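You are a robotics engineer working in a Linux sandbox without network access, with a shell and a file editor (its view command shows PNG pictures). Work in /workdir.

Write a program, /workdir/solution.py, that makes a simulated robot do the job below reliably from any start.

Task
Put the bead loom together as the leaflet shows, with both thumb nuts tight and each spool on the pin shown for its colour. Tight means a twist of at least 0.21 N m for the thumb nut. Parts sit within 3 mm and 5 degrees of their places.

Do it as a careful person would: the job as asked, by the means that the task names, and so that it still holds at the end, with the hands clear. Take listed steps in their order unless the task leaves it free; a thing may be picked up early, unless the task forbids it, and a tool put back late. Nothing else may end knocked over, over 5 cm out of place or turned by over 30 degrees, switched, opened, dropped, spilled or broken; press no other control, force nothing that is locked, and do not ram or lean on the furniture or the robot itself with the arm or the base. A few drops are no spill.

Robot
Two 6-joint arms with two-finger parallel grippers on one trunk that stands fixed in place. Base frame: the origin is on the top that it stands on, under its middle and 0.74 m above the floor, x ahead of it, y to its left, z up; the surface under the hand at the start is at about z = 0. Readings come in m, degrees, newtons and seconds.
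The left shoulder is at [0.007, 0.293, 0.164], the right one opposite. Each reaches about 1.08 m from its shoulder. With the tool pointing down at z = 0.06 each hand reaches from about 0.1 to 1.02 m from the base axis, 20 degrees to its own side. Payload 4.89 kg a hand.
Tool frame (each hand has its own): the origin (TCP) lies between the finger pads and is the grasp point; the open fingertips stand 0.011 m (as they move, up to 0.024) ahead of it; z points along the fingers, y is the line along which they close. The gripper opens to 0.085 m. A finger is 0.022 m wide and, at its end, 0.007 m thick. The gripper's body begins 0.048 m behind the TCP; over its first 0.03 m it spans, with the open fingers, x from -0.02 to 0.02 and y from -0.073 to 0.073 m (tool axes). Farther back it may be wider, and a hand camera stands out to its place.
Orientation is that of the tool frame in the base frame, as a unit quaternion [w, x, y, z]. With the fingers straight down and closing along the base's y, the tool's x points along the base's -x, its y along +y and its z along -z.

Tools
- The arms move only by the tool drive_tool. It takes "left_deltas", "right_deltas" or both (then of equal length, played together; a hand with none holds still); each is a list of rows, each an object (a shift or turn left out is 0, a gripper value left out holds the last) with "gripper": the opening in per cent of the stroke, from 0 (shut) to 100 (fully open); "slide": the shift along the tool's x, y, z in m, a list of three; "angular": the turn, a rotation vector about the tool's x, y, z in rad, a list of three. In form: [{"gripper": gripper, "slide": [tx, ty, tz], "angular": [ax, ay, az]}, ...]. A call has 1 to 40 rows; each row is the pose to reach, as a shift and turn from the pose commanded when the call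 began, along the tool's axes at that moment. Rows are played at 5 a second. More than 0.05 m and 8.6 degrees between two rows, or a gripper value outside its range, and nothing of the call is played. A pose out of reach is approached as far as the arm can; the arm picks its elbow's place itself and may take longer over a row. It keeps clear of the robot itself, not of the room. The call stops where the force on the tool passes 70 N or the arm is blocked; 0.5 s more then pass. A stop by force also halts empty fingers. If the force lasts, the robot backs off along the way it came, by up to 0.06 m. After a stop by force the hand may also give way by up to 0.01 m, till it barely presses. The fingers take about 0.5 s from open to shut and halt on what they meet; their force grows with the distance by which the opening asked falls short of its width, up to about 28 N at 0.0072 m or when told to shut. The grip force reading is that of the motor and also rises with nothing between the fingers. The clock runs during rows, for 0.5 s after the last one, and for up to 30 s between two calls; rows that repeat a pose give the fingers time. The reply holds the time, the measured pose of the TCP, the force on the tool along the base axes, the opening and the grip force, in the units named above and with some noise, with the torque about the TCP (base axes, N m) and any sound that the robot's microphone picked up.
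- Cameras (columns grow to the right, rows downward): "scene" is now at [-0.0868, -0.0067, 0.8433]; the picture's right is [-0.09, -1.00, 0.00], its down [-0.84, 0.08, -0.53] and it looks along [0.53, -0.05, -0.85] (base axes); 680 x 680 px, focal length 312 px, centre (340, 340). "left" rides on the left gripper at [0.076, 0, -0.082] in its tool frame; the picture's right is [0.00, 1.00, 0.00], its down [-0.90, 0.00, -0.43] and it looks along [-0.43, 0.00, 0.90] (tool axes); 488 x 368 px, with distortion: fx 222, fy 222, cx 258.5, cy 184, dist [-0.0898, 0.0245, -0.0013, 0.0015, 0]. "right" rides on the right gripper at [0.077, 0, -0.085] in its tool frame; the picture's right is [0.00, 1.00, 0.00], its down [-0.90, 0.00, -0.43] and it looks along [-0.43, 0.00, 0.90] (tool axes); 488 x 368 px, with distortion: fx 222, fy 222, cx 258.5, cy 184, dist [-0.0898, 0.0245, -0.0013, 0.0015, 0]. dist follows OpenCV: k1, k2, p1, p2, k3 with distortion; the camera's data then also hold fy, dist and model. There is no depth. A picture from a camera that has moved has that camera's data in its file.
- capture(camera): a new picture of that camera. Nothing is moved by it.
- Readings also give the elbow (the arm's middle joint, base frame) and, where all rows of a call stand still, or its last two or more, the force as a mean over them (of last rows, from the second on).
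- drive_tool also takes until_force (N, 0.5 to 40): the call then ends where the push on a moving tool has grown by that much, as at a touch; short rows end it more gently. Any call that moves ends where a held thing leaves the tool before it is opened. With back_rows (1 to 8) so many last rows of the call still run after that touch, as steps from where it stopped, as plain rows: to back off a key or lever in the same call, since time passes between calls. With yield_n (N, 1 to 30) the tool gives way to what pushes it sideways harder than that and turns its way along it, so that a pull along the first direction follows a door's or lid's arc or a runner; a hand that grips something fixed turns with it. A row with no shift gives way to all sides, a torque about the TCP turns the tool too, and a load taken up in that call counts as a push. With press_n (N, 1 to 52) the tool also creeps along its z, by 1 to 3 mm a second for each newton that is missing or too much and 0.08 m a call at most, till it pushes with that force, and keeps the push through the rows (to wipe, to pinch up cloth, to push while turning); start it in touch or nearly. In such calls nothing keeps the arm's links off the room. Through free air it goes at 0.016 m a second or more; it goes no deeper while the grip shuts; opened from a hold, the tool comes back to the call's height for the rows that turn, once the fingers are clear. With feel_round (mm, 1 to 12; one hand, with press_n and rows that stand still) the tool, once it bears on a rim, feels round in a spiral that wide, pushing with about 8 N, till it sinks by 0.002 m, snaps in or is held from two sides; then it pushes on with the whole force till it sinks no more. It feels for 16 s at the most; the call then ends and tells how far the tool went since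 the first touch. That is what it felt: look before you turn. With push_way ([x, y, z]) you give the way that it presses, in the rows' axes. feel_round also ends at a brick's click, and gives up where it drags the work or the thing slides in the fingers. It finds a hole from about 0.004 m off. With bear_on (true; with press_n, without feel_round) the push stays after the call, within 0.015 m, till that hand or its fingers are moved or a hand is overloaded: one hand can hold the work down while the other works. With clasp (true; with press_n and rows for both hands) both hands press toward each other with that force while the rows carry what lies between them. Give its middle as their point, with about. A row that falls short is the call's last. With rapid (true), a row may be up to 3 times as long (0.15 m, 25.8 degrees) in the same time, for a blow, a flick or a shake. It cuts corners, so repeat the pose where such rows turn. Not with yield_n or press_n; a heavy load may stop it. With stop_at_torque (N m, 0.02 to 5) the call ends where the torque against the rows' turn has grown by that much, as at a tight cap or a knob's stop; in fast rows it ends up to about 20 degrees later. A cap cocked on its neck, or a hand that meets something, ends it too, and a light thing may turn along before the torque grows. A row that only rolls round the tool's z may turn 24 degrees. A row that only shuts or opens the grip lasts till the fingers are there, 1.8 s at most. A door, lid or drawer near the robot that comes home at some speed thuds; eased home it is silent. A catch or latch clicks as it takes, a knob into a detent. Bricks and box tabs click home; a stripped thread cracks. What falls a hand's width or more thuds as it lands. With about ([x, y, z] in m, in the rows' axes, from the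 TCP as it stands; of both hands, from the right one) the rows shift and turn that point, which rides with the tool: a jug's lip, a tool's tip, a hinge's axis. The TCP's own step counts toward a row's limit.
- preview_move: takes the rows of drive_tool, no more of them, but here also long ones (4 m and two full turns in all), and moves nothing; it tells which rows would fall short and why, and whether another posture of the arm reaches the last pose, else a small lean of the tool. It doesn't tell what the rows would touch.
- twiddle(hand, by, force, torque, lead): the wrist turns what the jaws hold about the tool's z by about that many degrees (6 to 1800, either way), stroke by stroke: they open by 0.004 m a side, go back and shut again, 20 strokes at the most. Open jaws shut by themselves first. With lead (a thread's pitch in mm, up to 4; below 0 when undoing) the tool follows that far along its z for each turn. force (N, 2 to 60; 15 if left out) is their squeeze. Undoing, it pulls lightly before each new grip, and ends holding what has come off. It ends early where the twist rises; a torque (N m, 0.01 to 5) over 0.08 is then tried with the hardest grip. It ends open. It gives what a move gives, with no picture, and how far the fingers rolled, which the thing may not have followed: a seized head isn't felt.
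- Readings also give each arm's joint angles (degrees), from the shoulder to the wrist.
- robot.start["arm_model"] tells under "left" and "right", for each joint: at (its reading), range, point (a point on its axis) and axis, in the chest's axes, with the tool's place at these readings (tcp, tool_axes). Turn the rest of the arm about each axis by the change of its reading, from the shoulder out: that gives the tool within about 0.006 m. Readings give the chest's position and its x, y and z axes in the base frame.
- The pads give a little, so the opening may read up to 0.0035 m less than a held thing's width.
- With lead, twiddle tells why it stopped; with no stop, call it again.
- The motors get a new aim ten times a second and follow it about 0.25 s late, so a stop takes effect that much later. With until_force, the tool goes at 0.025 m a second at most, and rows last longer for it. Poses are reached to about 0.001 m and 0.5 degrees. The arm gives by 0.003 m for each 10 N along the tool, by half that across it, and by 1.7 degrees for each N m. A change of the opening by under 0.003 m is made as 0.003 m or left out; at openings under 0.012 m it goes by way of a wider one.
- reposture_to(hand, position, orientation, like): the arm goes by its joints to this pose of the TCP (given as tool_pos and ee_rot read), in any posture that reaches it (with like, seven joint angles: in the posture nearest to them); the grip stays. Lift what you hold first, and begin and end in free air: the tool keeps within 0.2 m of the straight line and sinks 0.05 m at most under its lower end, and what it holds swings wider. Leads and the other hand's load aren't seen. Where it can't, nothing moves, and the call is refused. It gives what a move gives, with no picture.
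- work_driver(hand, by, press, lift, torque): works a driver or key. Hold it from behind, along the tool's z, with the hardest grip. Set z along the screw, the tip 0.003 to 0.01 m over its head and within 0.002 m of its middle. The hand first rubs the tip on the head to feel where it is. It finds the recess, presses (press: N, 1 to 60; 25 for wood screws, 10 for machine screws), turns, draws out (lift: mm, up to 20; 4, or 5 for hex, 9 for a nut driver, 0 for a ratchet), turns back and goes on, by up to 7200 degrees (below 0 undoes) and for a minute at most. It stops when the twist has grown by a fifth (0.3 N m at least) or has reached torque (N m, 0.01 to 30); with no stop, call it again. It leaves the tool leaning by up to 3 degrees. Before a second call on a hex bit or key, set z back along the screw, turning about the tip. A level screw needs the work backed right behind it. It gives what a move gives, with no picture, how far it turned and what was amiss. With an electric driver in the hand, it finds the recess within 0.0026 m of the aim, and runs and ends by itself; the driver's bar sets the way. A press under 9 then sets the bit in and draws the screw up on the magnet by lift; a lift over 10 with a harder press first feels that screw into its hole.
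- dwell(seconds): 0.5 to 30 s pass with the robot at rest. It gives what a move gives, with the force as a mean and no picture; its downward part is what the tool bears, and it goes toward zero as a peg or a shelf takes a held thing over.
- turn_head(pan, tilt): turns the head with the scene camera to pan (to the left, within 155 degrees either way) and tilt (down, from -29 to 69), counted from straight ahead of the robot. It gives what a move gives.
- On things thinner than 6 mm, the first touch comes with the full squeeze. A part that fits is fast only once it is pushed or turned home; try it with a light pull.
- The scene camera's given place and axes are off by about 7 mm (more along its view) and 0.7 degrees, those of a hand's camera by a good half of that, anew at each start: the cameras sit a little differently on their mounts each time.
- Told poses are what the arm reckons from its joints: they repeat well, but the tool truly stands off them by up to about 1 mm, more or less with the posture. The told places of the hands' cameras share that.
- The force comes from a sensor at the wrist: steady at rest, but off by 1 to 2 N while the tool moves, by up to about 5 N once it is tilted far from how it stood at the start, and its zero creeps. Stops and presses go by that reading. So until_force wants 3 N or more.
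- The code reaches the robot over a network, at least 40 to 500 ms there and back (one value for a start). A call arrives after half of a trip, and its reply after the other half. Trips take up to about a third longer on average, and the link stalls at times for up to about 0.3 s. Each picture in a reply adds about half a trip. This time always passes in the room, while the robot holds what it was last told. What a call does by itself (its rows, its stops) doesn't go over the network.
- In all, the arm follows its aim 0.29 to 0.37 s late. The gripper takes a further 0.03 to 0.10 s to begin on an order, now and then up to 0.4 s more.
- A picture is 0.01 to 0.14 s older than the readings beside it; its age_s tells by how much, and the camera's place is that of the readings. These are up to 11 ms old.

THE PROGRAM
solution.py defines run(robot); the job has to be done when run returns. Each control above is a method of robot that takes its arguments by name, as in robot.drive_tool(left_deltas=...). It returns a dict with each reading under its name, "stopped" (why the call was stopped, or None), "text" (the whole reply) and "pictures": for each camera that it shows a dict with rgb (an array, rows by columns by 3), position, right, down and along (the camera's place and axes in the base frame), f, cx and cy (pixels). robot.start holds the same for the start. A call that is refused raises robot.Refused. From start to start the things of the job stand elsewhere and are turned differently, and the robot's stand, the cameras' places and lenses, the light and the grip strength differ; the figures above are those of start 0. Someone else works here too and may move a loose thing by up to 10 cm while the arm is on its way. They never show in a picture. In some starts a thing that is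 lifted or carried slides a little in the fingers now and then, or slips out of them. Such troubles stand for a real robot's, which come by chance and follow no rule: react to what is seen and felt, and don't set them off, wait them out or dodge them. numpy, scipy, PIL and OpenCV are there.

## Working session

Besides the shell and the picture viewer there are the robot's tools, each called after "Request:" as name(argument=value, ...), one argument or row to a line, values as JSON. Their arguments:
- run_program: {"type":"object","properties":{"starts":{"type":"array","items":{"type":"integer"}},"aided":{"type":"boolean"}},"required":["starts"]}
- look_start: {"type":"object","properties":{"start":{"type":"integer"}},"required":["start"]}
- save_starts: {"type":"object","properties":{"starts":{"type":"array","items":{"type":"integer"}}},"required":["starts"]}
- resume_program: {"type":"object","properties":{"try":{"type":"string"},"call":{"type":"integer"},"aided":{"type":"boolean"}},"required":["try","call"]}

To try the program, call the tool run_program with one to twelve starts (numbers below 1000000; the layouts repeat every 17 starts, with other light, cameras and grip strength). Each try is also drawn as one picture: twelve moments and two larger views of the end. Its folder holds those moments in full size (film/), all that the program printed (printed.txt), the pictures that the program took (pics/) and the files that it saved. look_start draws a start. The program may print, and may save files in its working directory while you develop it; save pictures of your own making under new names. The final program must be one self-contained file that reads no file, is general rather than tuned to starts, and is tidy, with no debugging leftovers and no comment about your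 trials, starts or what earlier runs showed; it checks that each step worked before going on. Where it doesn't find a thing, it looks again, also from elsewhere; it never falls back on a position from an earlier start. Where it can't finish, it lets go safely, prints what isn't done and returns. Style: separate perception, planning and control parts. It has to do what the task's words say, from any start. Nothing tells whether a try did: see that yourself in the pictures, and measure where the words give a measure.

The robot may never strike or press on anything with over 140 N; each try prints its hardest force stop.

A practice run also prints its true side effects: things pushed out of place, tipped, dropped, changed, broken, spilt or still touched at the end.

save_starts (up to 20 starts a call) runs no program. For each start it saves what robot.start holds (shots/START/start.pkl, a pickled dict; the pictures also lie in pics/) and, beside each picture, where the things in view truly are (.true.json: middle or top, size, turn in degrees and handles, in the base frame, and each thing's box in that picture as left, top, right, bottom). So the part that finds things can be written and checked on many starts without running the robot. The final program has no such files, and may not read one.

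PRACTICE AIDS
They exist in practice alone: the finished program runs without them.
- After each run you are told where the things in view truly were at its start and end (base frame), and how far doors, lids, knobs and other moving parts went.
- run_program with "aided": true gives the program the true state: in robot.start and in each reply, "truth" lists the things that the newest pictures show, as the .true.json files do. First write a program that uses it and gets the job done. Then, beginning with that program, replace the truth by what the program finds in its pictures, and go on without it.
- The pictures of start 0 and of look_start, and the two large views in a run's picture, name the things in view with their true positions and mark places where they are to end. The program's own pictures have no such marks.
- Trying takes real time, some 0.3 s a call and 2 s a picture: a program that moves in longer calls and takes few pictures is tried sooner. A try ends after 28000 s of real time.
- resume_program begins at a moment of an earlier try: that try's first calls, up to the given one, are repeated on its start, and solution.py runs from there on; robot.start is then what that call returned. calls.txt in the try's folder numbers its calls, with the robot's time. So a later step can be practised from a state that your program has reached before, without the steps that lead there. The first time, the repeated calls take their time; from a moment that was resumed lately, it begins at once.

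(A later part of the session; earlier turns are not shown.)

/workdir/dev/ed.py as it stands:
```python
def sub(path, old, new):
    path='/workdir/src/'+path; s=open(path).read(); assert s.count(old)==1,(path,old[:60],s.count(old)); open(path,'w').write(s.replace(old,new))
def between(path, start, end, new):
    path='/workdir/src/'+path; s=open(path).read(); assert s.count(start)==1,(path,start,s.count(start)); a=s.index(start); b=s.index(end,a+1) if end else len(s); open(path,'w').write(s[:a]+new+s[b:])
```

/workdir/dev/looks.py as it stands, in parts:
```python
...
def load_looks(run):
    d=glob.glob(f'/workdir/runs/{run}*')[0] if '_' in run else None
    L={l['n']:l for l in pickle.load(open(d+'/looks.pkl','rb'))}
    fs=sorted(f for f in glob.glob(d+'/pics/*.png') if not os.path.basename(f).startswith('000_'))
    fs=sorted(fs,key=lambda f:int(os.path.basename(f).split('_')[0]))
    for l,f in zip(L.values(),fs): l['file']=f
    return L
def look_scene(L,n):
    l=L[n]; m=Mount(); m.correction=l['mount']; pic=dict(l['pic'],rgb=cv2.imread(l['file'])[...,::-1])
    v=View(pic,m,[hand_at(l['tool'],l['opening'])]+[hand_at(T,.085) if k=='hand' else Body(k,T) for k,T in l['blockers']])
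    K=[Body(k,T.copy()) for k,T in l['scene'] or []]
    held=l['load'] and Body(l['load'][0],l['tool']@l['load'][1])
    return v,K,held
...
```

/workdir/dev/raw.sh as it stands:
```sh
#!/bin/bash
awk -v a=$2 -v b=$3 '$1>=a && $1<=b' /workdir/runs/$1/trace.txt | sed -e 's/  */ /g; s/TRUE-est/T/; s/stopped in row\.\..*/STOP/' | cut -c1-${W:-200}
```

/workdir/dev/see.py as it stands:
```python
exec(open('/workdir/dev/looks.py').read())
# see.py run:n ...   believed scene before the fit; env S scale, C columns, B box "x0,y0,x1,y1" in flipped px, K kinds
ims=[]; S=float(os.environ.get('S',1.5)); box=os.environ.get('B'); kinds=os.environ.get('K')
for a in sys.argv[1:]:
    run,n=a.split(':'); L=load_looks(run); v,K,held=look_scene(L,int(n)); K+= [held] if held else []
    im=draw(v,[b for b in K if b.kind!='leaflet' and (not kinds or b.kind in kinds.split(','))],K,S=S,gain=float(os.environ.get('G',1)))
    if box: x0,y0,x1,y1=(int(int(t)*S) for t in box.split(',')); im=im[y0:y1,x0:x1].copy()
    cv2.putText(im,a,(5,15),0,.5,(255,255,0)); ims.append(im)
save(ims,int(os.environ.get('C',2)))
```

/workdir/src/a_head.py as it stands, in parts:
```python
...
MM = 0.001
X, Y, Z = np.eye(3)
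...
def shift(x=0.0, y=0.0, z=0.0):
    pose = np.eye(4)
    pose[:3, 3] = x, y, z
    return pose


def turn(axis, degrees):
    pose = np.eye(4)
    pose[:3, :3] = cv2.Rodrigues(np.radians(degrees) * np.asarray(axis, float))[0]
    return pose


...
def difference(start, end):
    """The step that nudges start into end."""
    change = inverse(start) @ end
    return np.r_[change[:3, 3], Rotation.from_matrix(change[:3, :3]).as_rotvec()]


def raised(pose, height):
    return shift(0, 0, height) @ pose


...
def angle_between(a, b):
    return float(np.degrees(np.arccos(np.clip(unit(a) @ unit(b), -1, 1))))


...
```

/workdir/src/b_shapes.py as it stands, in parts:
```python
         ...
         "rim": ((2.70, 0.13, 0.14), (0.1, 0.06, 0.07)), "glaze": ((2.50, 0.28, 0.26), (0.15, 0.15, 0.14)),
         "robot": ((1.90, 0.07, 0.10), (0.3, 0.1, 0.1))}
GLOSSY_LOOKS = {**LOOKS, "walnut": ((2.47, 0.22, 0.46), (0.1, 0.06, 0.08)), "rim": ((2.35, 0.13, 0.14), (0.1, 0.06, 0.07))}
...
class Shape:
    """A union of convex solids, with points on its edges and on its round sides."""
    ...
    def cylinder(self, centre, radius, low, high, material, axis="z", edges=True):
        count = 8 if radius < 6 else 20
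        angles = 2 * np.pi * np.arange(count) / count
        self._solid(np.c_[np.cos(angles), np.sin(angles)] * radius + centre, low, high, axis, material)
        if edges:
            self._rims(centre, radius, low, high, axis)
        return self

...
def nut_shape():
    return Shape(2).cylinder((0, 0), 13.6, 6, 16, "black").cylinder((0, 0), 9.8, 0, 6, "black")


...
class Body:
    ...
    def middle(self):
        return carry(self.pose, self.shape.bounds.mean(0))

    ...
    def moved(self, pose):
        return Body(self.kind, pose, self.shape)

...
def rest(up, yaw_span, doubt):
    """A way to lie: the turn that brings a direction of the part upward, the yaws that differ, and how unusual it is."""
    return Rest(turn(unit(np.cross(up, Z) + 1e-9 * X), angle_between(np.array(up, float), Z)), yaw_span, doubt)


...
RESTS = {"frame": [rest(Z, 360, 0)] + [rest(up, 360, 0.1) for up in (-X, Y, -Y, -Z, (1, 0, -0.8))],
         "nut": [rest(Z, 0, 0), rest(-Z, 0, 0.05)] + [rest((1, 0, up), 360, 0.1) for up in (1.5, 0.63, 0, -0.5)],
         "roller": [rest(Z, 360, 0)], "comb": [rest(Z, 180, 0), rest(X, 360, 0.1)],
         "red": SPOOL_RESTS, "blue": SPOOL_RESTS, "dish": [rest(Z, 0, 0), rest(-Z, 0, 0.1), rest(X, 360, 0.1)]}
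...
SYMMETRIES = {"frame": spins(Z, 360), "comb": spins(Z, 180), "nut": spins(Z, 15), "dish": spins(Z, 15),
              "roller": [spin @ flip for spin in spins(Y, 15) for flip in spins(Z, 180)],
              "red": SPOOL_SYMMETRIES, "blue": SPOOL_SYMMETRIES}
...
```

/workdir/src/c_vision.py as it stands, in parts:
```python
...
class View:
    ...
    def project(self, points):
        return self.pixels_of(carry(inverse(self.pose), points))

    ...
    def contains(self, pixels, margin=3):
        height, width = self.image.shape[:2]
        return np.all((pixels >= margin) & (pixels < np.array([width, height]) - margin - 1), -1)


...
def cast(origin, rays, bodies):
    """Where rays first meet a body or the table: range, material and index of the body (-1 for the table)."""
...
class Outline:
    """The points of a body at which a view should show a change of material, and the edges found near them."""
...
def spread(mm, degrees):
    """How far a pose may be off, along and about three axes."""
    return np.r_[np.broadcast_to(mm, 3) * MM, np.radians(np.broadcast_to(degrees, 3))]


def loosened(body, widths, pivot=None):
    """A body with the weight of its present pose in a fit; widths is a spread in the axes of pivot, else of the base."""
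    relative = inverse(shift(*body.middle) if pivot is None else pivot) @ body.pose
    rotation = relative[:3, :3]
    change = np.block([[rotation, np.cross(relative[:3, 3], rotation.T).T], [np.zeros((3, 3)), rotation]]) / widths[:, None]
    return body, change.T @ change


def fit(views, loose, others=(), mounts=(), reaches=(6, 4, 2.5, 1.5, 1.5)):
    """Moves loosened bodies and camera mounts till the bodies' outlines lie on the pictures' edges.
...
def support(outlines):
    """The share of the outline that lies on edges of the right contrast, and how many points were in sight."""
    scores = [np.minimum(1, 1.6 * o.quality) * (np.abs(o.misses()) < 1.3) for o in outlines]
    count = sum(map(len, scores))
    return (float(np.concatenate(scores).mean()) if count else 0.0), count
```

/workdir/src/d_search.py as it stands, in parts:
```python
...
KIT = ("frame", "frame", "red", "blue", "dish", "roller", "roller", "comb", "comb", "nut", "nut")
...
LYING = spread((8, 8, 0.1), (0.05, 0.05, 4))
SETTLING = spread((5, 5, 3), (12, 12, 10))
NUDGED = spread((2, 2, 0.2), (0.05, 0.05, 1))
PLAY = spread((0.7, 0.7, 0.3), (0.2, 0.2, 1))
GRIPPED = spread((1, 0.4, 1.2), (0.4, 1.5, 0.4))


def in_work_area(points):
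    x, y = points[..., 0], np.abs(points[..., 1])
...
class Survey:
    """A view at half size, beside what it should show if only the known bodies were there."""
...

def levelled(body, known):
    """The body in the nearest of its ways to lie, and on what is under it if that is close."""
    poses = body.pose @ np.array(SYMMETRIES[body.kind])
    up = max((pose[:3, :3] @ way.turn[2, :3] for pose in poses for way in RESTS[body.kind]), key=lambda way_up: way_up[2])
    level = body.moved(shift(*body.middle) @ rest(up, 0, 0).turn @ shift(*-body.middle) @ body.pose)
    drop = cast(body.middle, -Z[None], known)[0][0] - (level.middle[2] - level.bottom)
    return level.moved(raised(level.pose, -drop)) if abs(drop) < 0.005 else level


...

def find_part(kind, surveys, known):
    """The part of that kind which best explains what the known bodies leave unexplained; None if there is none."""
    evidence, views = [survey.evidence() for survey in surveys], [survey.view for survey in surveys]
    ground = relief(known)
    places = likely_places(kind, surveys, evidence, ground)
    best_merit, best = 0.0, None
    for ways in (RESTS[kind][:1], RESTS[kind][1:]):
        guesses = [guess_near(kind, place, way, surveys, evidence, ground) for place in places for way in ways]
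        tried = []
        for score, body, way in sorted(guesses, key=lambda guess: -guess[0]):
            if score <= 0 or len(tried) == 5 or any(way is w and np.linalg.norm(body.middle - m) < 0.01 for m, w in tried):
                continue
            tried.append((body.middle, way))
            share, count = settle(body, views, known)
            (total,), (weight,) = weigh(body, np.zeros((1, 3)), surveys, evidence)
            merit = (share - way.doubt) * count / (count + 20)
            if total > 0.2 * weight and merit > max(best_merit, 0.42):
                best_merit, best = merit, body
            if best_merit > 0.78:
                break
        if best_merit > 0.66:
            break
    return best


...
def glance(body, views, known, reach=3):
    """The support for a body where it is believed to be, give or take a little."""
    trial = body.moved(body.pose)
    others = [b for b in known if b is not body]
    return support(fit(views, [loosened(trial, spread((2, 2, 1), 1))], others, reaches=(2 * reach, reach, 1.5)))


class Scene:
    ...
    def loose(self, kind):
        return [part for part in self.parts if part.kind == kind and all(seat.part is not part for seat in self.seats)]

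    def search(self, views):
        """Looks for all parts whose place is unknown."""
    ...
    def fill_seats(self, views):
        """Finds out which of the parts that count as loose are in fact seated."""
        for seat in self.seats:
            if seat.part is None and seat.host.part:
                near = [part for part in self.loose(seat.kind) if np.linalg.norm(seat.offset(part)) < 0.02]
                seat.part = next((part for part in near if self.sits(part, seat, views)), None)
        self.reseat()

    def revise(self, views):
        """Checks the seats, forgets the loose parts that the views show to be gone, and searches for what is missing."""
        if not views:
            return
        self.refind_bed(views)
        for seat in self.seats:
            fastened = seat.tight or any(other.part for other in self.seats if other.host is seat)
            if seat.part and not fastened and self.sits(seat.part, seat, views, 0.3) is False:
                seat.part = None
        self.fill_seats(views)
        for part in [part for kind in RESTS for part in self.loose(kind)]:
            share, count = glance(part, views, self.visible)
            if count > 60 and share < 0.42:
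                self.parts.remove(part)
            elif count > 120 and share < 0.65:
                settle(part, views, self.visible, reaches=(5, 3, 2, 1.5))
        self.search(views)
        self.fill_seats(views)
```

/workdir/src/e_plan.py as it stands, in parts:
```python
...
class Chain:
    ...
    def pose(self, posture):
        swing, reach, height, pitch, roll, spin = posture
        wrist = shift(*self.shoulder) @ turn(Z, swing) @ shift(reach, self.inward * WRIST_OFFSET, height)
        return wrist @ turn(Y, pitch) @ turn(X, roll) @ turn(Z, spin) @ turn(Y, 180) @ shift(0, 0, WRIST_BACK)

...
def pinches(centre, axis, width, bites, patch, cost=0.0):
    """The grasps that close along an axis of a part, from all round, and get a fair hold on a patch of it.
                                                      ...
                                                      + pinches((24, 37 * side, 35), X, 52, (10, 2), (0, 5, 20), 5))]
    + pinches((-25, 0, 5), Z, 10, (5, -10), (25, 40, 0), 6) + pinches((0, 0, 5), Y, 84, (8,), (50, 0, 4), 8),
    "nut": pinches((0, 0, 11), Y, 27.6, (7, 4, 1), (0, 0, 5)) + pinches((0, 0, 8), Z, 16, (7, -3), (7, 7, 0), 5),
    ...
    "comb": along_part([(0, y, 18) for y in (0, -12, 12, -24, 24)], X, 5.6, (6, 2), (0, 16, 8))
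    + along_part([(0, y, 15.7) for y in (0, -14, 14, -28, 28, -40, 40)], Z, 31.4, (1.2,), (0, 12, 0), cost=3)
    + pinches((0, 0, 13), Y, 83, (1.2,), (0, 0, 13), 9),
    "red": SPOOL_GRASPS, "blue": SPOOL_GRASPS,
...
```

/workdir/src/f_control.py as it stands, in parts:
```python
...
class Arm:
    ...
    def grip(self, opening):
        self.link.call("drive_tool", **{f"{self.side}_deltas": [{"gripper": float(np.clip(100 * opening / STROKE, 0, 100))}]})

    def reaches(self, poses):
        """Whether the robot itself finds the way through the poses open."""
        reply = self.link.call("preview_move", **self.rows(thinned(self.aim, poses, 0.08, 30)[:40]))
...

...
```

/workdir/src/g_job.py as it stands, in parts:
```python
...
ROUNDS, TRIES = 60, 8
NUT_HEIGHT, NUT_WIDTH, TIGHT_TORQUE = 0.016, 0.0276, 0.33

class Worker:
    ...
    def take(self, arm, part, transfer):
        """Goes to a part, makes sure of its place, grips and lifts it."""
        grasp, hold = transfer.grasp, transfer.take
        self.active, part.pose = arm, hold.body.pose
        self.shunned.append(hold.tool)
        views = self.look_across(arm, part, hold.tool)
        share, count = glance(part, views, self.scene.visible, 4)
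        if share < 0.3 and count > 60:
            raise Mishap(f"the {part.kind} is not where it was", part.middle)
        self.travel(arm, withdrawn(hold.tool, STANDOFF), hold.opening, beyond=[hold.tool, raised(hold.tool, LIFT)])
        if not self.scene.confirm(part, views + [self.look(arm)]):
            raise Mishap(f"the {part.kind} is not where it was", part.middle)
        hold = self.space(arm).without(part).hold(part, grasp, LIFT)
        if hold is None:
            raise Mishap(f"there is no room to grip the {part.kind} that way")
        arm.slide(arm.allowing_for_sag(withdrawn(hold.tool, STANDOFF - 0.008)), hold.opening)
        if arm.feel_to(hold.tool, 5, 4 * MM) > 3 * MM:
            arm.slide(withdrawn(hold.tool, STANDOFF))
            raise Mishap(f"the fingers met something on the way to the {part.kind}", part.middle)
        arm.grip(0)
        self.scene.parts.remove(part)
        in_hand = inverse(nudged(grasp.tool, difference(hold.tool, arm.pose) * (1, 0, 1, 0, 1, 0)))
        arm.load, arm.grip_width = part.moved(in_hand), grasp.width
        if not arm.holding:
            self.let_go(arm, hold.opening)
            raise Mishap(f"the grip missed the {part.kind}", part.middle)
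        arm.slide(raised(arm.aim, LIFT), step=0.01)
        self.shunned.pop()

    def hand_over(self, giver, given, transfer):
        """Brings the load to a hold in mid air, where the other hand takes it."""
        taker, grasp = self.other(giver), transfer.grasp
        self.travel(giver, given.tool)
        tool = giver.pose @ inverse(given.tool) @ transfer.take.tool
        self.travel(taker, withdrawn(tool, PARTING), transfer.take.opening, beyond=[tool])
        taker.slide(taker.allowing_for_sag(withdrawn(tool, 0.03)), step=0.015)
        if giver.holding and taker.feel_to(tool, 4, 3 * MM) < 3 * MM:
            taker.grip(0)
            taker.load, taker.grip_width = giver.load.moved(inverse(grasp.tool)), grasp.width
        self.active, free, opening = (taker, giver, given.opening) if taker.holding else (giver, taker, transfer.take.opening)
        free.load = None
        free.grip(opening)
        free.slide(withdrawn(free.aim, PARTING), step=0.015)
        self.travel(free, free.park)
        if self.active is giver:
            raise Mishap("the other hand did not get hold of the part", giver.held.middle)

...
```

View /tmp/a.png

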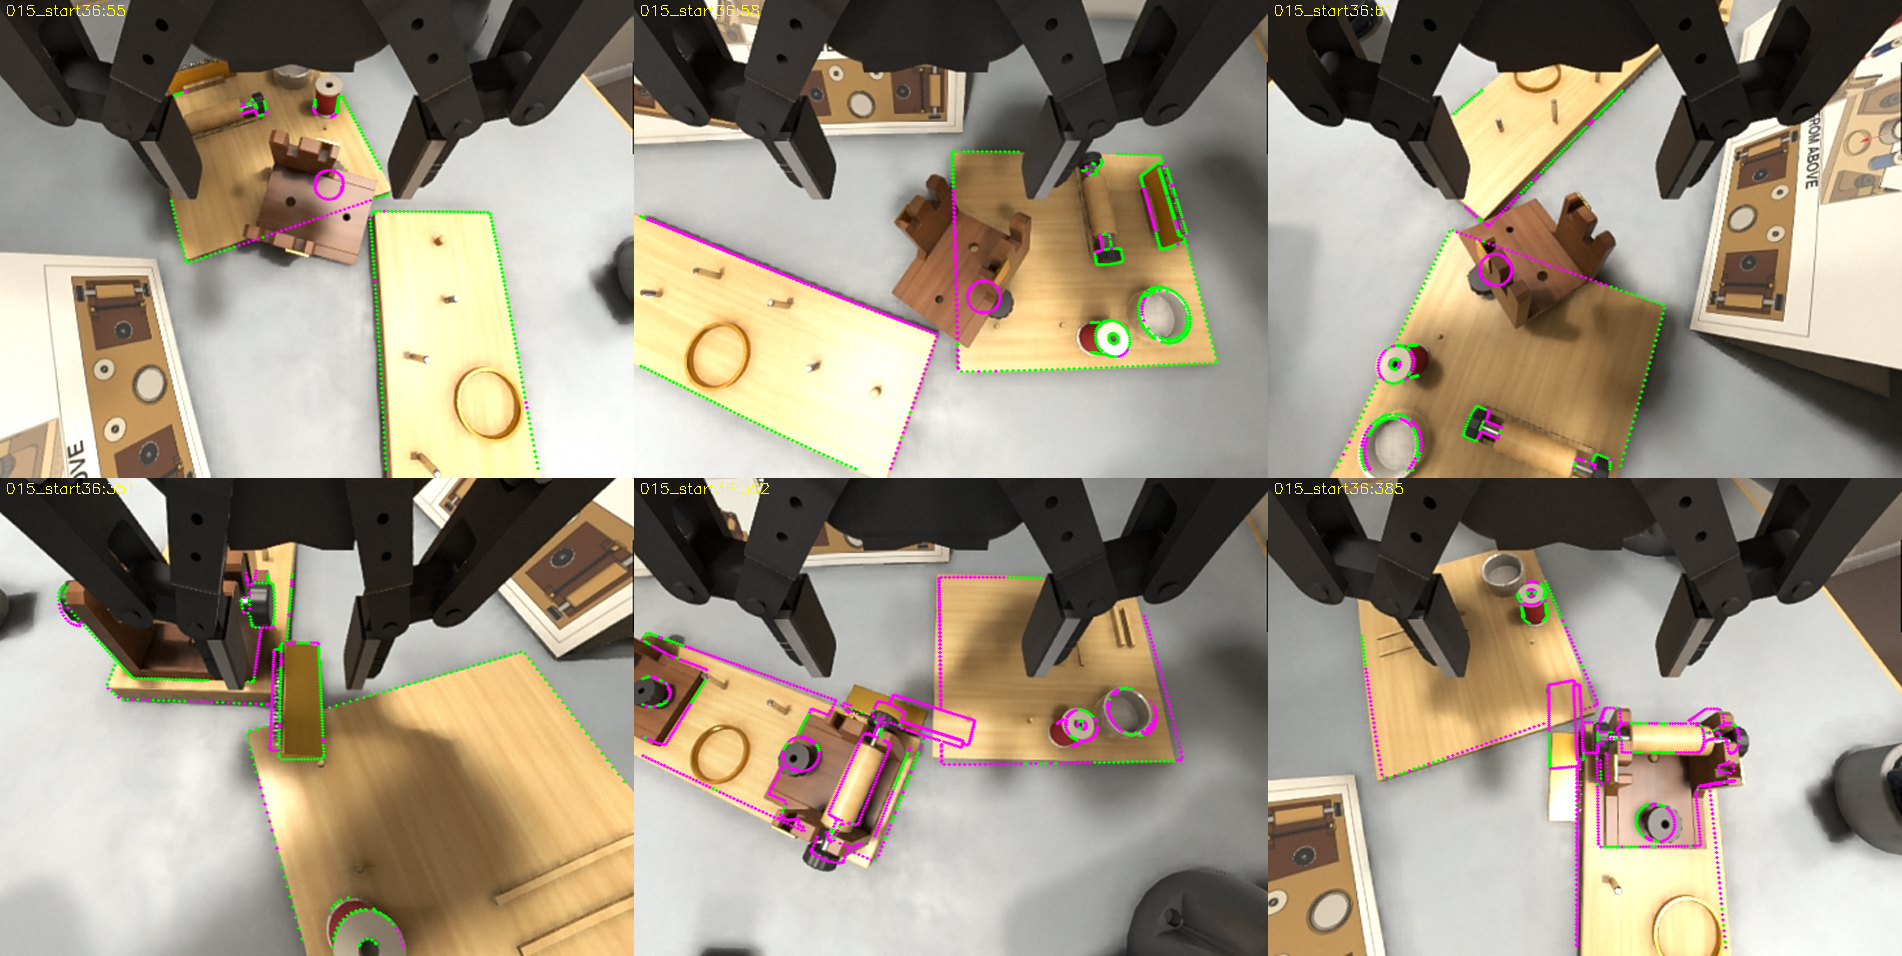

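```bash
cd /workdir; W=200 dev/raw.sh 015_start36 606 729 | grep -v -e "play " -e "settle[3-9]" -e "settle1[0-9]" -e track -e "None 0" -e "grip " | cut -d' ' -f1,3- | head -42; grep PREVIEW runs/015_start36/trace.txt | cut -c1-330
```

```text
606 SOUND ['heard: thud']
606 MISHAP DEV DROP dish
606 ## recover
615 glance comb 0.31 473 (302.7,-140.0,2.9 y32.3 t90.0)
615 find dish (333.4,-164.4,23.3 y5.0 t16.6) (0.8968665599822998, 336)
615 find comb None None
615 ## fill bead dish
621 settle2 dish 0.81 232 [1.60 0.14 -0.47|2.2 -0.5 7.4] (333.4,-162.7,23.4 y86.1 t16.6) T [0. 1.6 1.2] yaw 3.0 tilt 13
625 ## hand_over
628 PREVIEW left hand would fall short: row 7, 8 (row 7: the arm would meet the robot's body; short by 0.028 m and 0.0 degrees; another posture of the arm reaches the last pose)
628 MISHAP the left arm finds no way
628 ## recover
628 ## lay_aside
631 sight dish 0.16/64 load [0.00 0.00 0.00|0.0 0.0 0.0] T [ 0.2 -1.1 -1.2] yaw 180.0 tilt 87
633 lower dish at [-0. -0.48 1.41]
635 ## fill bead dish
635 plan dish (384.0,-34.5,25.3 y18.3 t90.0) None 2.0s
635 plan dish (384.0,-34.5,25.3 y18.3 t90.0) None 2.4s
635 plan dish (384.0,-34.5,25.3 y18.3 t90.0) -> (384.0,-100.0,0.0 y0.0 t0.0) cost 9.9 g0.3 w48 take (387.9,-9.2,40.1 y-75.5 t46.9) put (380.1,-114.7,25.3 y-105.0 t45.0) op 64/64 4.5s
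642 settle2 dish 0.47 50 [-0.55 3.40 -2.47|1.2 -0.3 0.0] (387.1,-37.0,23.9 y1.3 t90.0) T [ 0.1 -0. 0.1] yaw 179.0 tilt 90
649 sight dish 0.36/31 load [-0.00 0.00 -0.00|0.0 -0.0 -0.0] T [-0.6 0.1 -1.2] yaw 145.0 tilt 178
651 lower dish at [-0.06 0.09 1.63]
653 ## fill bead dish
653 plan dish (384.1,-100.0,1.6 y-104.8 t0.4) -> (239.9,17.7,18.7 y-111.9 t0.2) cost 0.6 g0.3 w48 take (383.9,-99.9,33.2 y-104.8 t0.4) put (240.0,17.6,50.2 y-111.9 t0.2) op 64/64 0.3s
657 glance dish 0.42 195 (384.1,-100.0,1.6 y-104.8 t0.4)
660 settle2 dish 0.44 407 [1.28 0.30 -1.53|-0.4 0.1 2.3] (384.0,-101.3,0.1 y-102.6 t0.0) T [-0. 1.3 -0.1] yaw 146.0 tilt 180
660 MISHAP the dish is not where it was
660 ## recover
669 find comb (273.3,-133.1,6.2 y158.9 t4.3) (0.43967729806900024, 373)
669 ## fill bead dish
669 plan dish (384.1,-100.0,1.6 y-104.8 t0.4) -> (240.0,17.5,18.9 y-111.8 t0.2) cost 0.6 g0.3 w48 take (383.9,-99.9,33.2 y-74.8 t0.4) put (240.1,17.5,50.4 y-111.8 t0.2) op 64/64 0.4s
672 glance dish 0.48 193 (384.1,-100.0,1.6 y-74.8 t0.4)
675 settle2 dish 0.43 411 [1.03 -0.53 -1.55|-0.3 0.3 -2.0] (383.8,-101.1,0.0 y-76.9 t0.0) T [ 0.2 1.1 -0. ] yaw 146.0 tilt 180
675 MISHAP the dish is not where it was
675 ## recover
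684 glance comb 0.43 374 (273.3,-133.1,6.2 y158.9 t4.3)
684 ## fill bead dish
684 plan dish (384.1,-100.0,1.6 y-74.8 t0.4) -> (239.9,17.6,19.0 y-111.9 t0.2) cost 0.7 g0.3 w48 take (383.9,-99.9,33.2 y-44.8 t0.4) put (240.0,17.6,50.5 y-111.9 t0.2) op 64/64 0.4s
687 glance dish 0.55 185 (384.1,-100.0,1.6 y-44.8 t0.4)
690 settle2 dish 0.50 404 [0.50 -1.20 -1.53|-0.1 0.4 0.5] (383.6,-101.2,0.1 y-44.3 t0.0) T [ 0.4 1.2 -0.1] yaw 146.0 tilt 180
697 sight dish 0.43/176 load [0.00 -0.00 0.00|0.0 -0.0 0.0] T [-0.6 -0.1 0.4] yaw 78.0 tilt 179
700 pressed by 1.4 F [-1.2 2.8 4.3] op 48.1
628  1326    PREVIEW left hand would fall short: row 7, 8 (row 7: the arm would meet the robot's body; short by 0.028 m and 0.0 degrees; another posture of the arm reaches the last pose)
```

```bash
cd /workdir; W=200 dev/raw.sh 015_start37 122 166 | grep -v -e "settle[3-9]" -e "settle1[0-9]"  -e "None 0" -e "play . [0-9]* {} " | cut -d' ' -f1,3- | head -30; W=170 dev/raw.sh 015_start37 334 346 | cut -d' ' -f1,3-
```

```text
122 SOUND ['heard: thud']
122 grip 40 -> 39.6 F [-0.1 0.3 0.3] 0.1
122 MISHAP DEV DROP nut
122 ## recover
124 play l 5 {'rapid': True} (309.3,226.4,173.3 y70.3 t8.0) e [0.13 0.1 0.08] F [ 0.2 -0.2 -0.2] Tz 0.00 op 85.2 
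127 play l 13 {'rapid': True} (290.3,212.9,173.5 y-179.9 t8.1) e [0.13 0. 0.18] F [ 1. -0.4 -0.2] Tz -0.02 op 85.2 
130 play l 13 {'rapid': True} (308.7,199.6,172.7 y-70.0 t8.3) e [-0.17 0. -0.22] F [-0.7 0.5 0.6] Tz 0.00 op 85.2 
131 find nut (466.6,89.4,0.0 y-0.0 t0.0) (0.7759512662887573, 171)
131 ## fill left thumb nut
131 plan nut (466.6,89.4,0.0 y-0.0 t0.0) -> (231.6,85.3,33.5 y126.6 t0.1) cost 1.6 g0.0 w28 take (466.6,89.4,27.9 y180.0 t0.0) put (231.7,85.3,61.4 y126.6 t0.1) op 44/44 0.8s
133 play l 19 {'rapid': True} (450.3,123.0,117.1 y115.0 t9.9) e [-0.2 -0.24 0.2 ] F [-1.2 0.4 0.2] Tz 0.01 op 85.2 
136 play l 8 {'rapid': True} (466.7,89.8,73.0 y-179.9 t0.1) e [0.07 0.19 0.03] F [ 0.5 -0.5 0.2] Tz 0.00 op 44.4 
137 settle2 nut 0.78 117 [-0.60 1.46 0.03|-0.0 0.0 0.0] (467.2,88.0,0.0 y180.0 t0.0) T [ 0.8 -1. 4. ] yaw 52.0 tilt 46
139 play l 10 {'until_force': 5} (467.1,88.9,27.7 y-179.9 t0.1) e [-0.15 0.12 -0.25] F [0.4 0.1 0.5] Tz 0.03 op 33.2 
140 grip 0 -> 28.8 F [0.5 0. 0.1] 41.1
144 track True ['0.69/51', '0.85/215', '0.96/27'] bed [-0.58 1.35 0.01|-0.0 -0.0 1.1] seat [0.60 0.19 -0.08|0.0 0.0 1.1] T [-2. -1.4 0.7] yaw -54.0 tilt 0
144 sight nut 0.65/30 load [0.00 0.00 -0.00|0.0 -0.0 -0.0] T [-0.5 -1.2 3.3] yaw -3.0 tilt 45
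146 play l 19 {'until_force': 4} (231.4,85.0,63.4 y127.6 t0.4) e [ 0.23 -0.38 -0. ] F [ 0.7 -0.3 1.4] Tz 0.01 op 28.8 STOP
147 pressed by 0.3 F [ 0.1 -0.9 5.6] op 28.8
147 lower nut at [ 0.64 -1.34 2.07]
148 FEEL it sank and bears again, or is held from two sides; the comm ['the left tool went since the first touch: [0.0045, -0.0012, -0.0051]']
148 felt by 5.0 F [ 0.8 -0.3 1.3] op 27.6
149 track False ['0.11/43', '0.12/233', '0.99/21'] bed [0.00 0.00 0.00|0.0 0.0 0.0] seat [-0.01 0.02 0.05|-0.0 -0.0 -0.0] T [1. 3.6 0.7] yaw -55.0 tilt 0
149 MISHAP the bed is not where it was
149 sight nut 0.08/31 load [0.00 0.00 0.00|-0.0 -0.0 -0.0] T [-0.2 -0.2 4.5] yaw -3.0 tilt 29
149 ## recover
149 ## lay_aside
152 sight nut 0.10/31 load [0.00 0.00 0.00|-0.0 0.0 -0.0] T [ 0.1 -0.2 5. ] yaw 20.0 tilt 29
154 play l 16 {'until_force': 4} (340.1,148.1,26.1 y150.0 t0.3) e [ 0.16 0.01 -0.04] F [ 0.7 -0.2 0.7] Tz 0.01 op 27.6 STOP
154 lower nut at [ 0.35 -0.05 -1.53]
334 play l 4 {} (352.0,105.9,50.7 y103.8 t0.1) e [-0.4 -0.35 0.05] F [ 0.3 0.1 -0.8] Tz -0.01 op 31.6 
334 ## hand_over
336 play l 27 {} (286.2,16.4,215.2 y179.7 t45.2) e [ 0.16 0.27 -0.28] F [-3.1 2. -0.5] Tz 0.23 op 31.6 
338 play r 8 {'rapid': True} (311.4,-94.4,294.8 y179.6 t44.8) e [ 0.03 0.11 -0.13] F [-1.4 -1.8 0.2] Tz -0.13 op 18.0 
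339 play r 7 {} (311.7,-38.0,238.5 y179.6 t44.8) e [-0.06 0.17 0.03] F [-1.7 -1.5 0.4] Tz -0.16 op 18.0 
340 play r 10 {'until_force': 4} (312.0,-17.5,217.0 y-180.0 t44.7) e [-0.05 -0.13 -0.01] F [-1.8 -1.8 0.4] Tz -0.19 op 18.0 
341 grip 0 -> 6.0 F [-0.7 -1.4 1.8] 39.8
342 grip 43 -> 43.6 F [-2.6 2. 0.6] 0.0
343 play l 9 {} (285.5,94.5,293.6 y179.7 t45.2) e [-0.15 0.23 0.23] F [-2.8 2.2 0.9] Tz 0.20 op 43.6 
345 play l 9 {'rapid': True} (360.3,380.1,280.2 y-179.9 t0.1) e [0.15 0.05 0.1 ] F [ 0.7 -0.4 0.1] Tz -0.01 op 43.6 
```

```bash
cd /workdir; W=150 dev/raw.sh 015_start36 621 628 | grep play; W=200 dev/raw.sh 015_start36 700 729 | grep -v -e "play " -e track -e "None 0" -e "grip " | cut -d' ' -f1,3- | head -14; python3 - <<'E'
exec(open('/workdir/dev/looks.py').read())
L=load_looks('015_start36'); l=L[max(L)]; print([t for t in l['truth'] if 'dish' in t['name']])
E
S=3 C=4 B=170,100,330,260 K=nut,dish python3 dev/see.py 015_start37:134 015_start37:137 015_start36:618 015_start36:621
```

```text
622 1310 play r 3 {} (329.2,-178.6,66.7 y-92.3 t14.8) e [-0.18 -0.02 -0.28] F [1.3 0.4 0.1] Tz 0.05 op 64.0 
623 1313 play r 10 {'until_force': 5} (332.5,-169.4,32.3 y-91.8 t14.2) e [-0.04 0.14 0.11] F [1.3 0.3 0.2] Tz 0.04 op 64.0 
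625 1317 play r 4 {} (332.7,-169.8,57.2 y-91.8 t14.2) e [ 0.08 -0.13 0.01] F [ 1.4 0.5 -0.8] Tz 0.04 op 48.1 
627 1326 play r 35 {} (297.5,-17.9,205.7 y166.4 t72.5) e [ 0.42 -0.26 0.02] F [2.7 0.3 1. ] Tz 0.29 op 48.1 
700 pressed by 1.4 F [-1.2 2.8 4.3] op 48.1
700 lower dish at [0.79 0.84 3.29]
701 FEEL ['the right tool went since the first touch: [-0.0017, 0.0019, -0.0043]']
701 felt by 4.4 F [-3.7 -1.7 4.1] op 48.1
702 sight dish 0.49/184 load [-0.00 -0.00 -0.00|-0.0 0.0 -0.0] T [-0.7 0.5 0.1] yaw 78.0 tilt 180
704 ## check bead dish
709 settle2 dish 0.44 389 [-0.33 0.49 -0.03|-0.0 0.0 -0.0] (239.2,18.1,18.8 y-113.2 t0.2) T [-0.2 1.9 -0.8] yaw 78.0 tilt 180
709 MISHAP the dish did not stay as it was set down
709 ## recover
718 settle3 nut 0.93 156 [-0.63 0.79 1.47|-0.2 -0.0 -0.0] (293.3,86.2,36.1 y66.8 t0.0) T [ 0.7 1.8 -2.1] yaw 18.0 tilt 0
718 settle3 nut 0.91 174 [-0.42 -0.53 1.47|0.2 0.0 0.0] (227.0,-69.2,36.1 y-113.2 t0.0) T [ 1. 1.2 -2.1] yaw -96.0 tilt 0
718 settle3 roller 0.84 299 [-0.60 -0.38 -0.02|0.0 -0.0 -0.2] (318.9,142.7,68.6 y66.6 t0.2) T [-0.9 1.3 -0.6] yaw -113.0 tilt 63
718 settle3 roller 0.80 231 [-0.08 -0.66 -0.02|-0.0 0.0 -0.1] (202.4,-126.5,68.6 y-113.3 t0.2) T [ 0.6 2.5 -0.6] yaw 67.0 tilt 9
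718 settle3 comb 0.59 258 [-0.67 -1.39 0.00|0.0 -0.0 -0.6] (211.8,-102.7,72.7 y-113.8 t0.2) T [ 1.1 1.7 -0.4] yaw -113.0 tilt 0
[{'name': 'bead dish', 'centre': [0.239, 0.02, 0.028], 'size': [0.048, 0.048, 0.02], 'yaw': 78.0, 'tilt': 180, 'foot_top_z': [0.018, 0.038]}]
```

View /tmp/a.png

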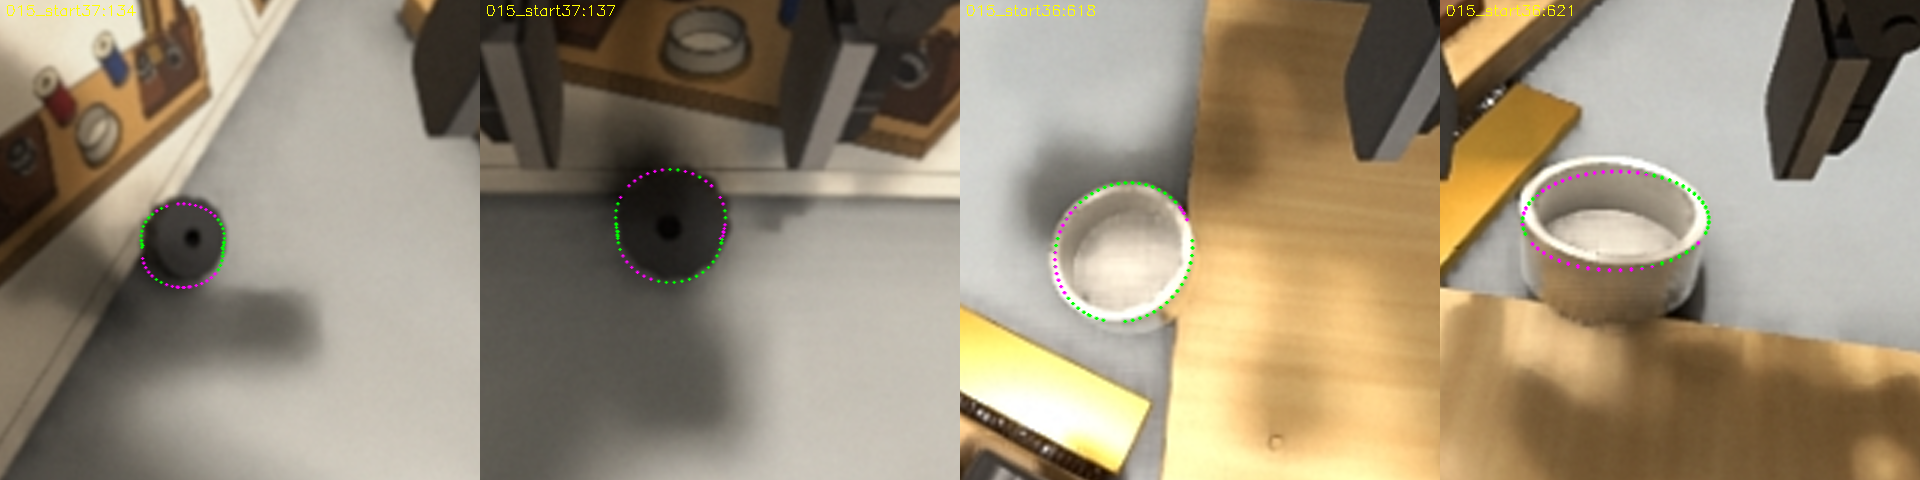

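```bash
cd /workdir; python3 - <<'E'
exec(open('/workdir/dev/ed.py').read())
sub('b_shapes.py','''         "robot": ((1.90''','''         "pit": ((1.80, 0.06, 0.10), (0.15, 0.1, 0.1)), "robot": ((1.90''')
sub('b_shapes.py','''    return Shape(2).cylinder((0, 0), 13.6, 6, 16, "black").cylinder((0, 0), 9.8, 0, 6, "black")''','''    shape = Shape(2).cylinder((0, 0), 13.6, 6, 16, "black").cylinder((0, 0), 9.8, 0.05, 6, "black")
    return shape.cylinder((0, 0), 3.1, 16, 16.05, "pit").cylinder((0, 0), 3.1, 0, 0.05, "pit")''')
sub('e_plan.py','''(0, 12, 0), cost=3)
    + pinches((0, 0, 13), Y, 83, (1.2,), (0, 0, 13), 9),''','''(0, 12, 0), cost=3),''')
sub('e_plan.py',''' + pinches((0, 0, 5), Y, 84, (8,), (50, 0, 4), 8),''',',')
between('d_search.py','def levelled(','def find_part(','''def about_middle(body, rotation):
    return body.moved(shift(*body.middle) @ rotation @ shift(*-body.middle) @ body.pose)


def levelled(body, known):
    """The body in the nearest of its ways to lie, on what is under it; None if that is not close."""
    poses = body.pose @ np.array(SYMMETRIES[body.kind])
    up = max((pose[:3, :3] @ way.turn[2, :3] for pose in poses for way in RESTS[body.kind]), key=lambda way_up: way_up[2])
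    level = about_middle(body, rest(up, 0, 0).turn)
    drop = cast(body.middle, -Z[None], known)[0][0] - (level.middle[2] - level.bottom)
    return level.moved(raised(level.pose, -drop)) if abs(drop) < 0.005 else None


def settle(body, views, known, reaches=(6, 4, 2.5, 1.5)):
    """Fits a loose body as lying level; or as leaning or turned over, if that is clearly better. Returns the support."""
    known = [other for other in known if other is not body]

    def fitted(trial, widths, doubt):
        fit(views, [loosened(trial, widths)], known, reaches=reaches)
        return Fit(*support(fit(views, [loosened(trial, widths)], known, reaches=reaches[-3:])), doubt, trial)

    margin = 0.05 + 0.2 / max(1, sum(view.contains(view.project(body.middle)) for view in views))
    level = levelled(body, known)
    options = [fitted(level, LYING, 0.0)] if level else []
    if level is None or np.linalg.norm(difference(body.pose, level.pose) / spread(0.5, 0.5)) > 1:
        options.append(fitted(body.moved(body.pose), LYING, margin / 2))
    leaning = fitted(body.moved(max(options).body.pose), SETTLING, options[-1].doubt + margin)
    best = max(options + [leaning] * bool(leaning.body.bottom > -3 * MM), key=lambda option: option.share - option.doubt)
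    if body.kind in ("dish", "nut"):
        over = fitted(about_middle(best.body, turn(best.body.pose[:3, 0], 180)), PLAY, 0.0)
        if (over.share - 0.35) * over.count > 1.15 * (best.share - 0.35) * best.count + 5:
            best = over
    body.pose = best.body.pose
    return best.share, best.count


''')
sub('d_search.py','''    leaning = fitted(body.moved(max(options).body.pose)''','''    leaning = fitted(body.moved(max(options, key=lambda option: option.share).body.pose)''')
sub('d_search.py','''GRIPPED = spread((1, 0.4, 1.2), (0.4, 1.5, 0.4))
''','''GRIPPED = spread((1, 0.4, 1.2), (0.4, 1.5, 0.4))

Fit = namedtuple("Fit", "share count doubt body")
''')
between('d_search.py','''        for part in [part for kind in RESTS for part in self.loose(kind)]:''','''        self.fill_seats(views)
''','''        fit(views, [loosened(board, NUDGED) for board in self.boards], self.visible)
        glances = [(part, *glance(part, views, self.visible)) for kind in RESTS for part in self.loose(kind)]
        doubted = [(part, share) for part, share, count in glances if count > 60 and share < 0.58]
        for part, _ in doubted:
            self.parts.remove(part)
        self.search(views)
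        for part, share in doubted:
            if share > 0.42 and part.kind in self.missing:
                self.parts.append(part)
''')
sub('g_job.py','''        arm.grip(0)
        self.scene.parts.remove(part)''','''        arm.grip(grasp.width - SQUEEZE)
        self.scene.parts.remove(part)''')
sub('g_job.py','''            taker.grip(0)''','''            taker.grip(grasp.width - SQUEEZE)''')
sub('g_job.py','''NUT_HEIGHT, NUT_WIDTH, TIGHT_TORQUE = 0.016, 0.0276, 0.33''','''SQUEEZE, NUT_HEIGHT, NUT_WIDTH, TIGHT_TORQUE = 0.011, 0.016, 0.0276, 0.33''')
open('/workdir/dev/t32.py','w').write('''exec(open('/workdir/dev/looks.py').read())
NAMES=dict(frame='end frame', nut='thumb nut', roller='warp roller', comb='spring comb', red='thread spool', blue='thread spool', dish='bead dish')
np.set_printoptions(precision=1)
for a in sys.argv[1:]:
    run,n,kind=a.split(':'); L=load_looks(run); ns=[k for k in L if int(n)-7<=k<=int(n)][-3:]
    V=[look_scene(L,k)[0] for k in ns]; K=look_scene(L,ns[-1])[1]; T=[t for k in ns for t in L[k]['truth'] if t['name']==NAMES[kind]]
    if sum(b.kind==kind for b in K)==KIT.count(kind): K.remove(min((b for b in K if b.kind==kind),key=lambda b:glance(b,V,K)[0]+(glance(b,V,K)[1]<30)))
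    T=[t for t in T if not any(b.kind in NAMES and NAMES[b.kind]==t['name'] and np.linalg.norm(b.middle-t['centre'])<.01 for b in K)]
    t0=time.time(); b=find_part(kind,[Survey(v,K) for v in V],K)
    if b is None: print(a,'None',[(t['centre'],t['tilt']) for t in T[:1]]); continue
    t=min(T,key=lambda t:np.linalg.norm(t['centre']-b.middle)) if T else dict(centre=[0,0,0],tilt=-1)
    print(a,'%.2f/%d'%support([(o.search(1.5),o)[1] for o in (Outline(v,b,K) for v in V)]),(t['centre']-b.middle)*1000,'tilt %.0f true %d'%(angle_between(b.pose[:3,2],Z),t['tilt']),'%.0fs'%(time.time()-t0))
''')
E
tail -22 src/d_search.py | head -12 >/dev/null; dev/build.sh >/dev/null; python3 dev/names.py
for r in 36 37; do grep -A12 -e "DEV DROP" -e "left the tool" -e "missed" runs/015_start$r/trace.txt | grep " find " | awk -v r=$r '{printf "015_start%s:%s:%s ", r, $1, $4}'; done > /tmp/cases; echo "015_start36:669:comb 015_start36:615:comb 015_start36:669:dish 014_start32:199:nut 014_start24:341:comb" >> /tmp/cases; python3 dev/t32.py $(cat /tmp/cases)
```

```text
unused ['run']
unused methods []
015_start36:61:frame None [([0.323, -0.184, 0.049], 17)]
015_start36:61:nut None [([0.293, -0.225, 0.019], 17)]
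015_start36:174:nut 0.99/237 [ 0.6  2.1 -0.1] tilt 0 true 0 1s
015_start36:241:roller 0.71/395 [0.1 0.9 0.7] tilt 0 true 81 3s
015_start36:323:comb 0.84/459 [0.7 1.7 0.1] tilt 0 true 0 1s
015_start36:345:comb 0.79/510 [ 0.   1.3 -1.5] tilt 63 true 70 2s
015_start36:385:comb None [([0.288, -0.133, 0.003], 90)]
015_start37:61:frame 0.83/723 [-0.2 -0.6 -1.9] tilt 80 true 80 7s
015_start37:131:nut 0.88/232 [ 1.8 -3.   1. ] tilt 23 true 46 1s
015_start37:235:roller 0.67/416 [ 0.4 -0.7  0.5] tilt 0 true 11 4s
015_start37:302:comb 0.70/521 [-0.4 -0.7 -0. ] tilt 90 true 90 2s
015_start37:324:comb 0.82/528 [-0.6 -0.3  0.1] tilt 90 true 90 3s
015_start37:417:red 0.98/301 [-0.6 -0.2 -0.1] tilt 0 true 0 1s
015_start36:669:comb None [([0.288, -0.133, 0.003], 90)]
015_start36:615:comb None [([0.288, -0.133, 0.003], 90)]
015_start36:669:dish None [([0.384, -0.1, 0.01], 180)]
014_start32:199:nut 0.71/171 [-1.2 -0.9 -0.2] tilt 90 true 90 5s
014_start24:341:comb 0.58/585 [-0.2 -0.9  0.3] tilt 90 true 90 2s
```

```bash
cd /workdir; ls; wc -l src/*.py; ls dev; ls tries 2>/dev/null | tail -30
```

```text
dev
pics
runs
shots
solution.py
src
start0
    92 src/a_head.py
   358 src/b_shapes.py
   233 src/c_vision.py
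   473 src/d_search.py
   358 src/e_plan.py
   157 src/f_control.py
   398 src/g_job.py
  2069 total
all8.sh
base.py
build.sh
cal1.pkl
cal1.py
cal1r.pkl
data.py
ed.py
exp1.py
exp2.py
exp3.py
exp4.py
exp5.py
expcommon.py
gt.pkl
held.py
last.sh
lib.py
looks.py
meas1.py
meas2.py
meas3.py
mos.py
names.py
opt.py
ov.sh
raw.sh
see.py
slides.py
t16.py
t30.py
t32.py
t8.py
tr.sh
trace.py
```

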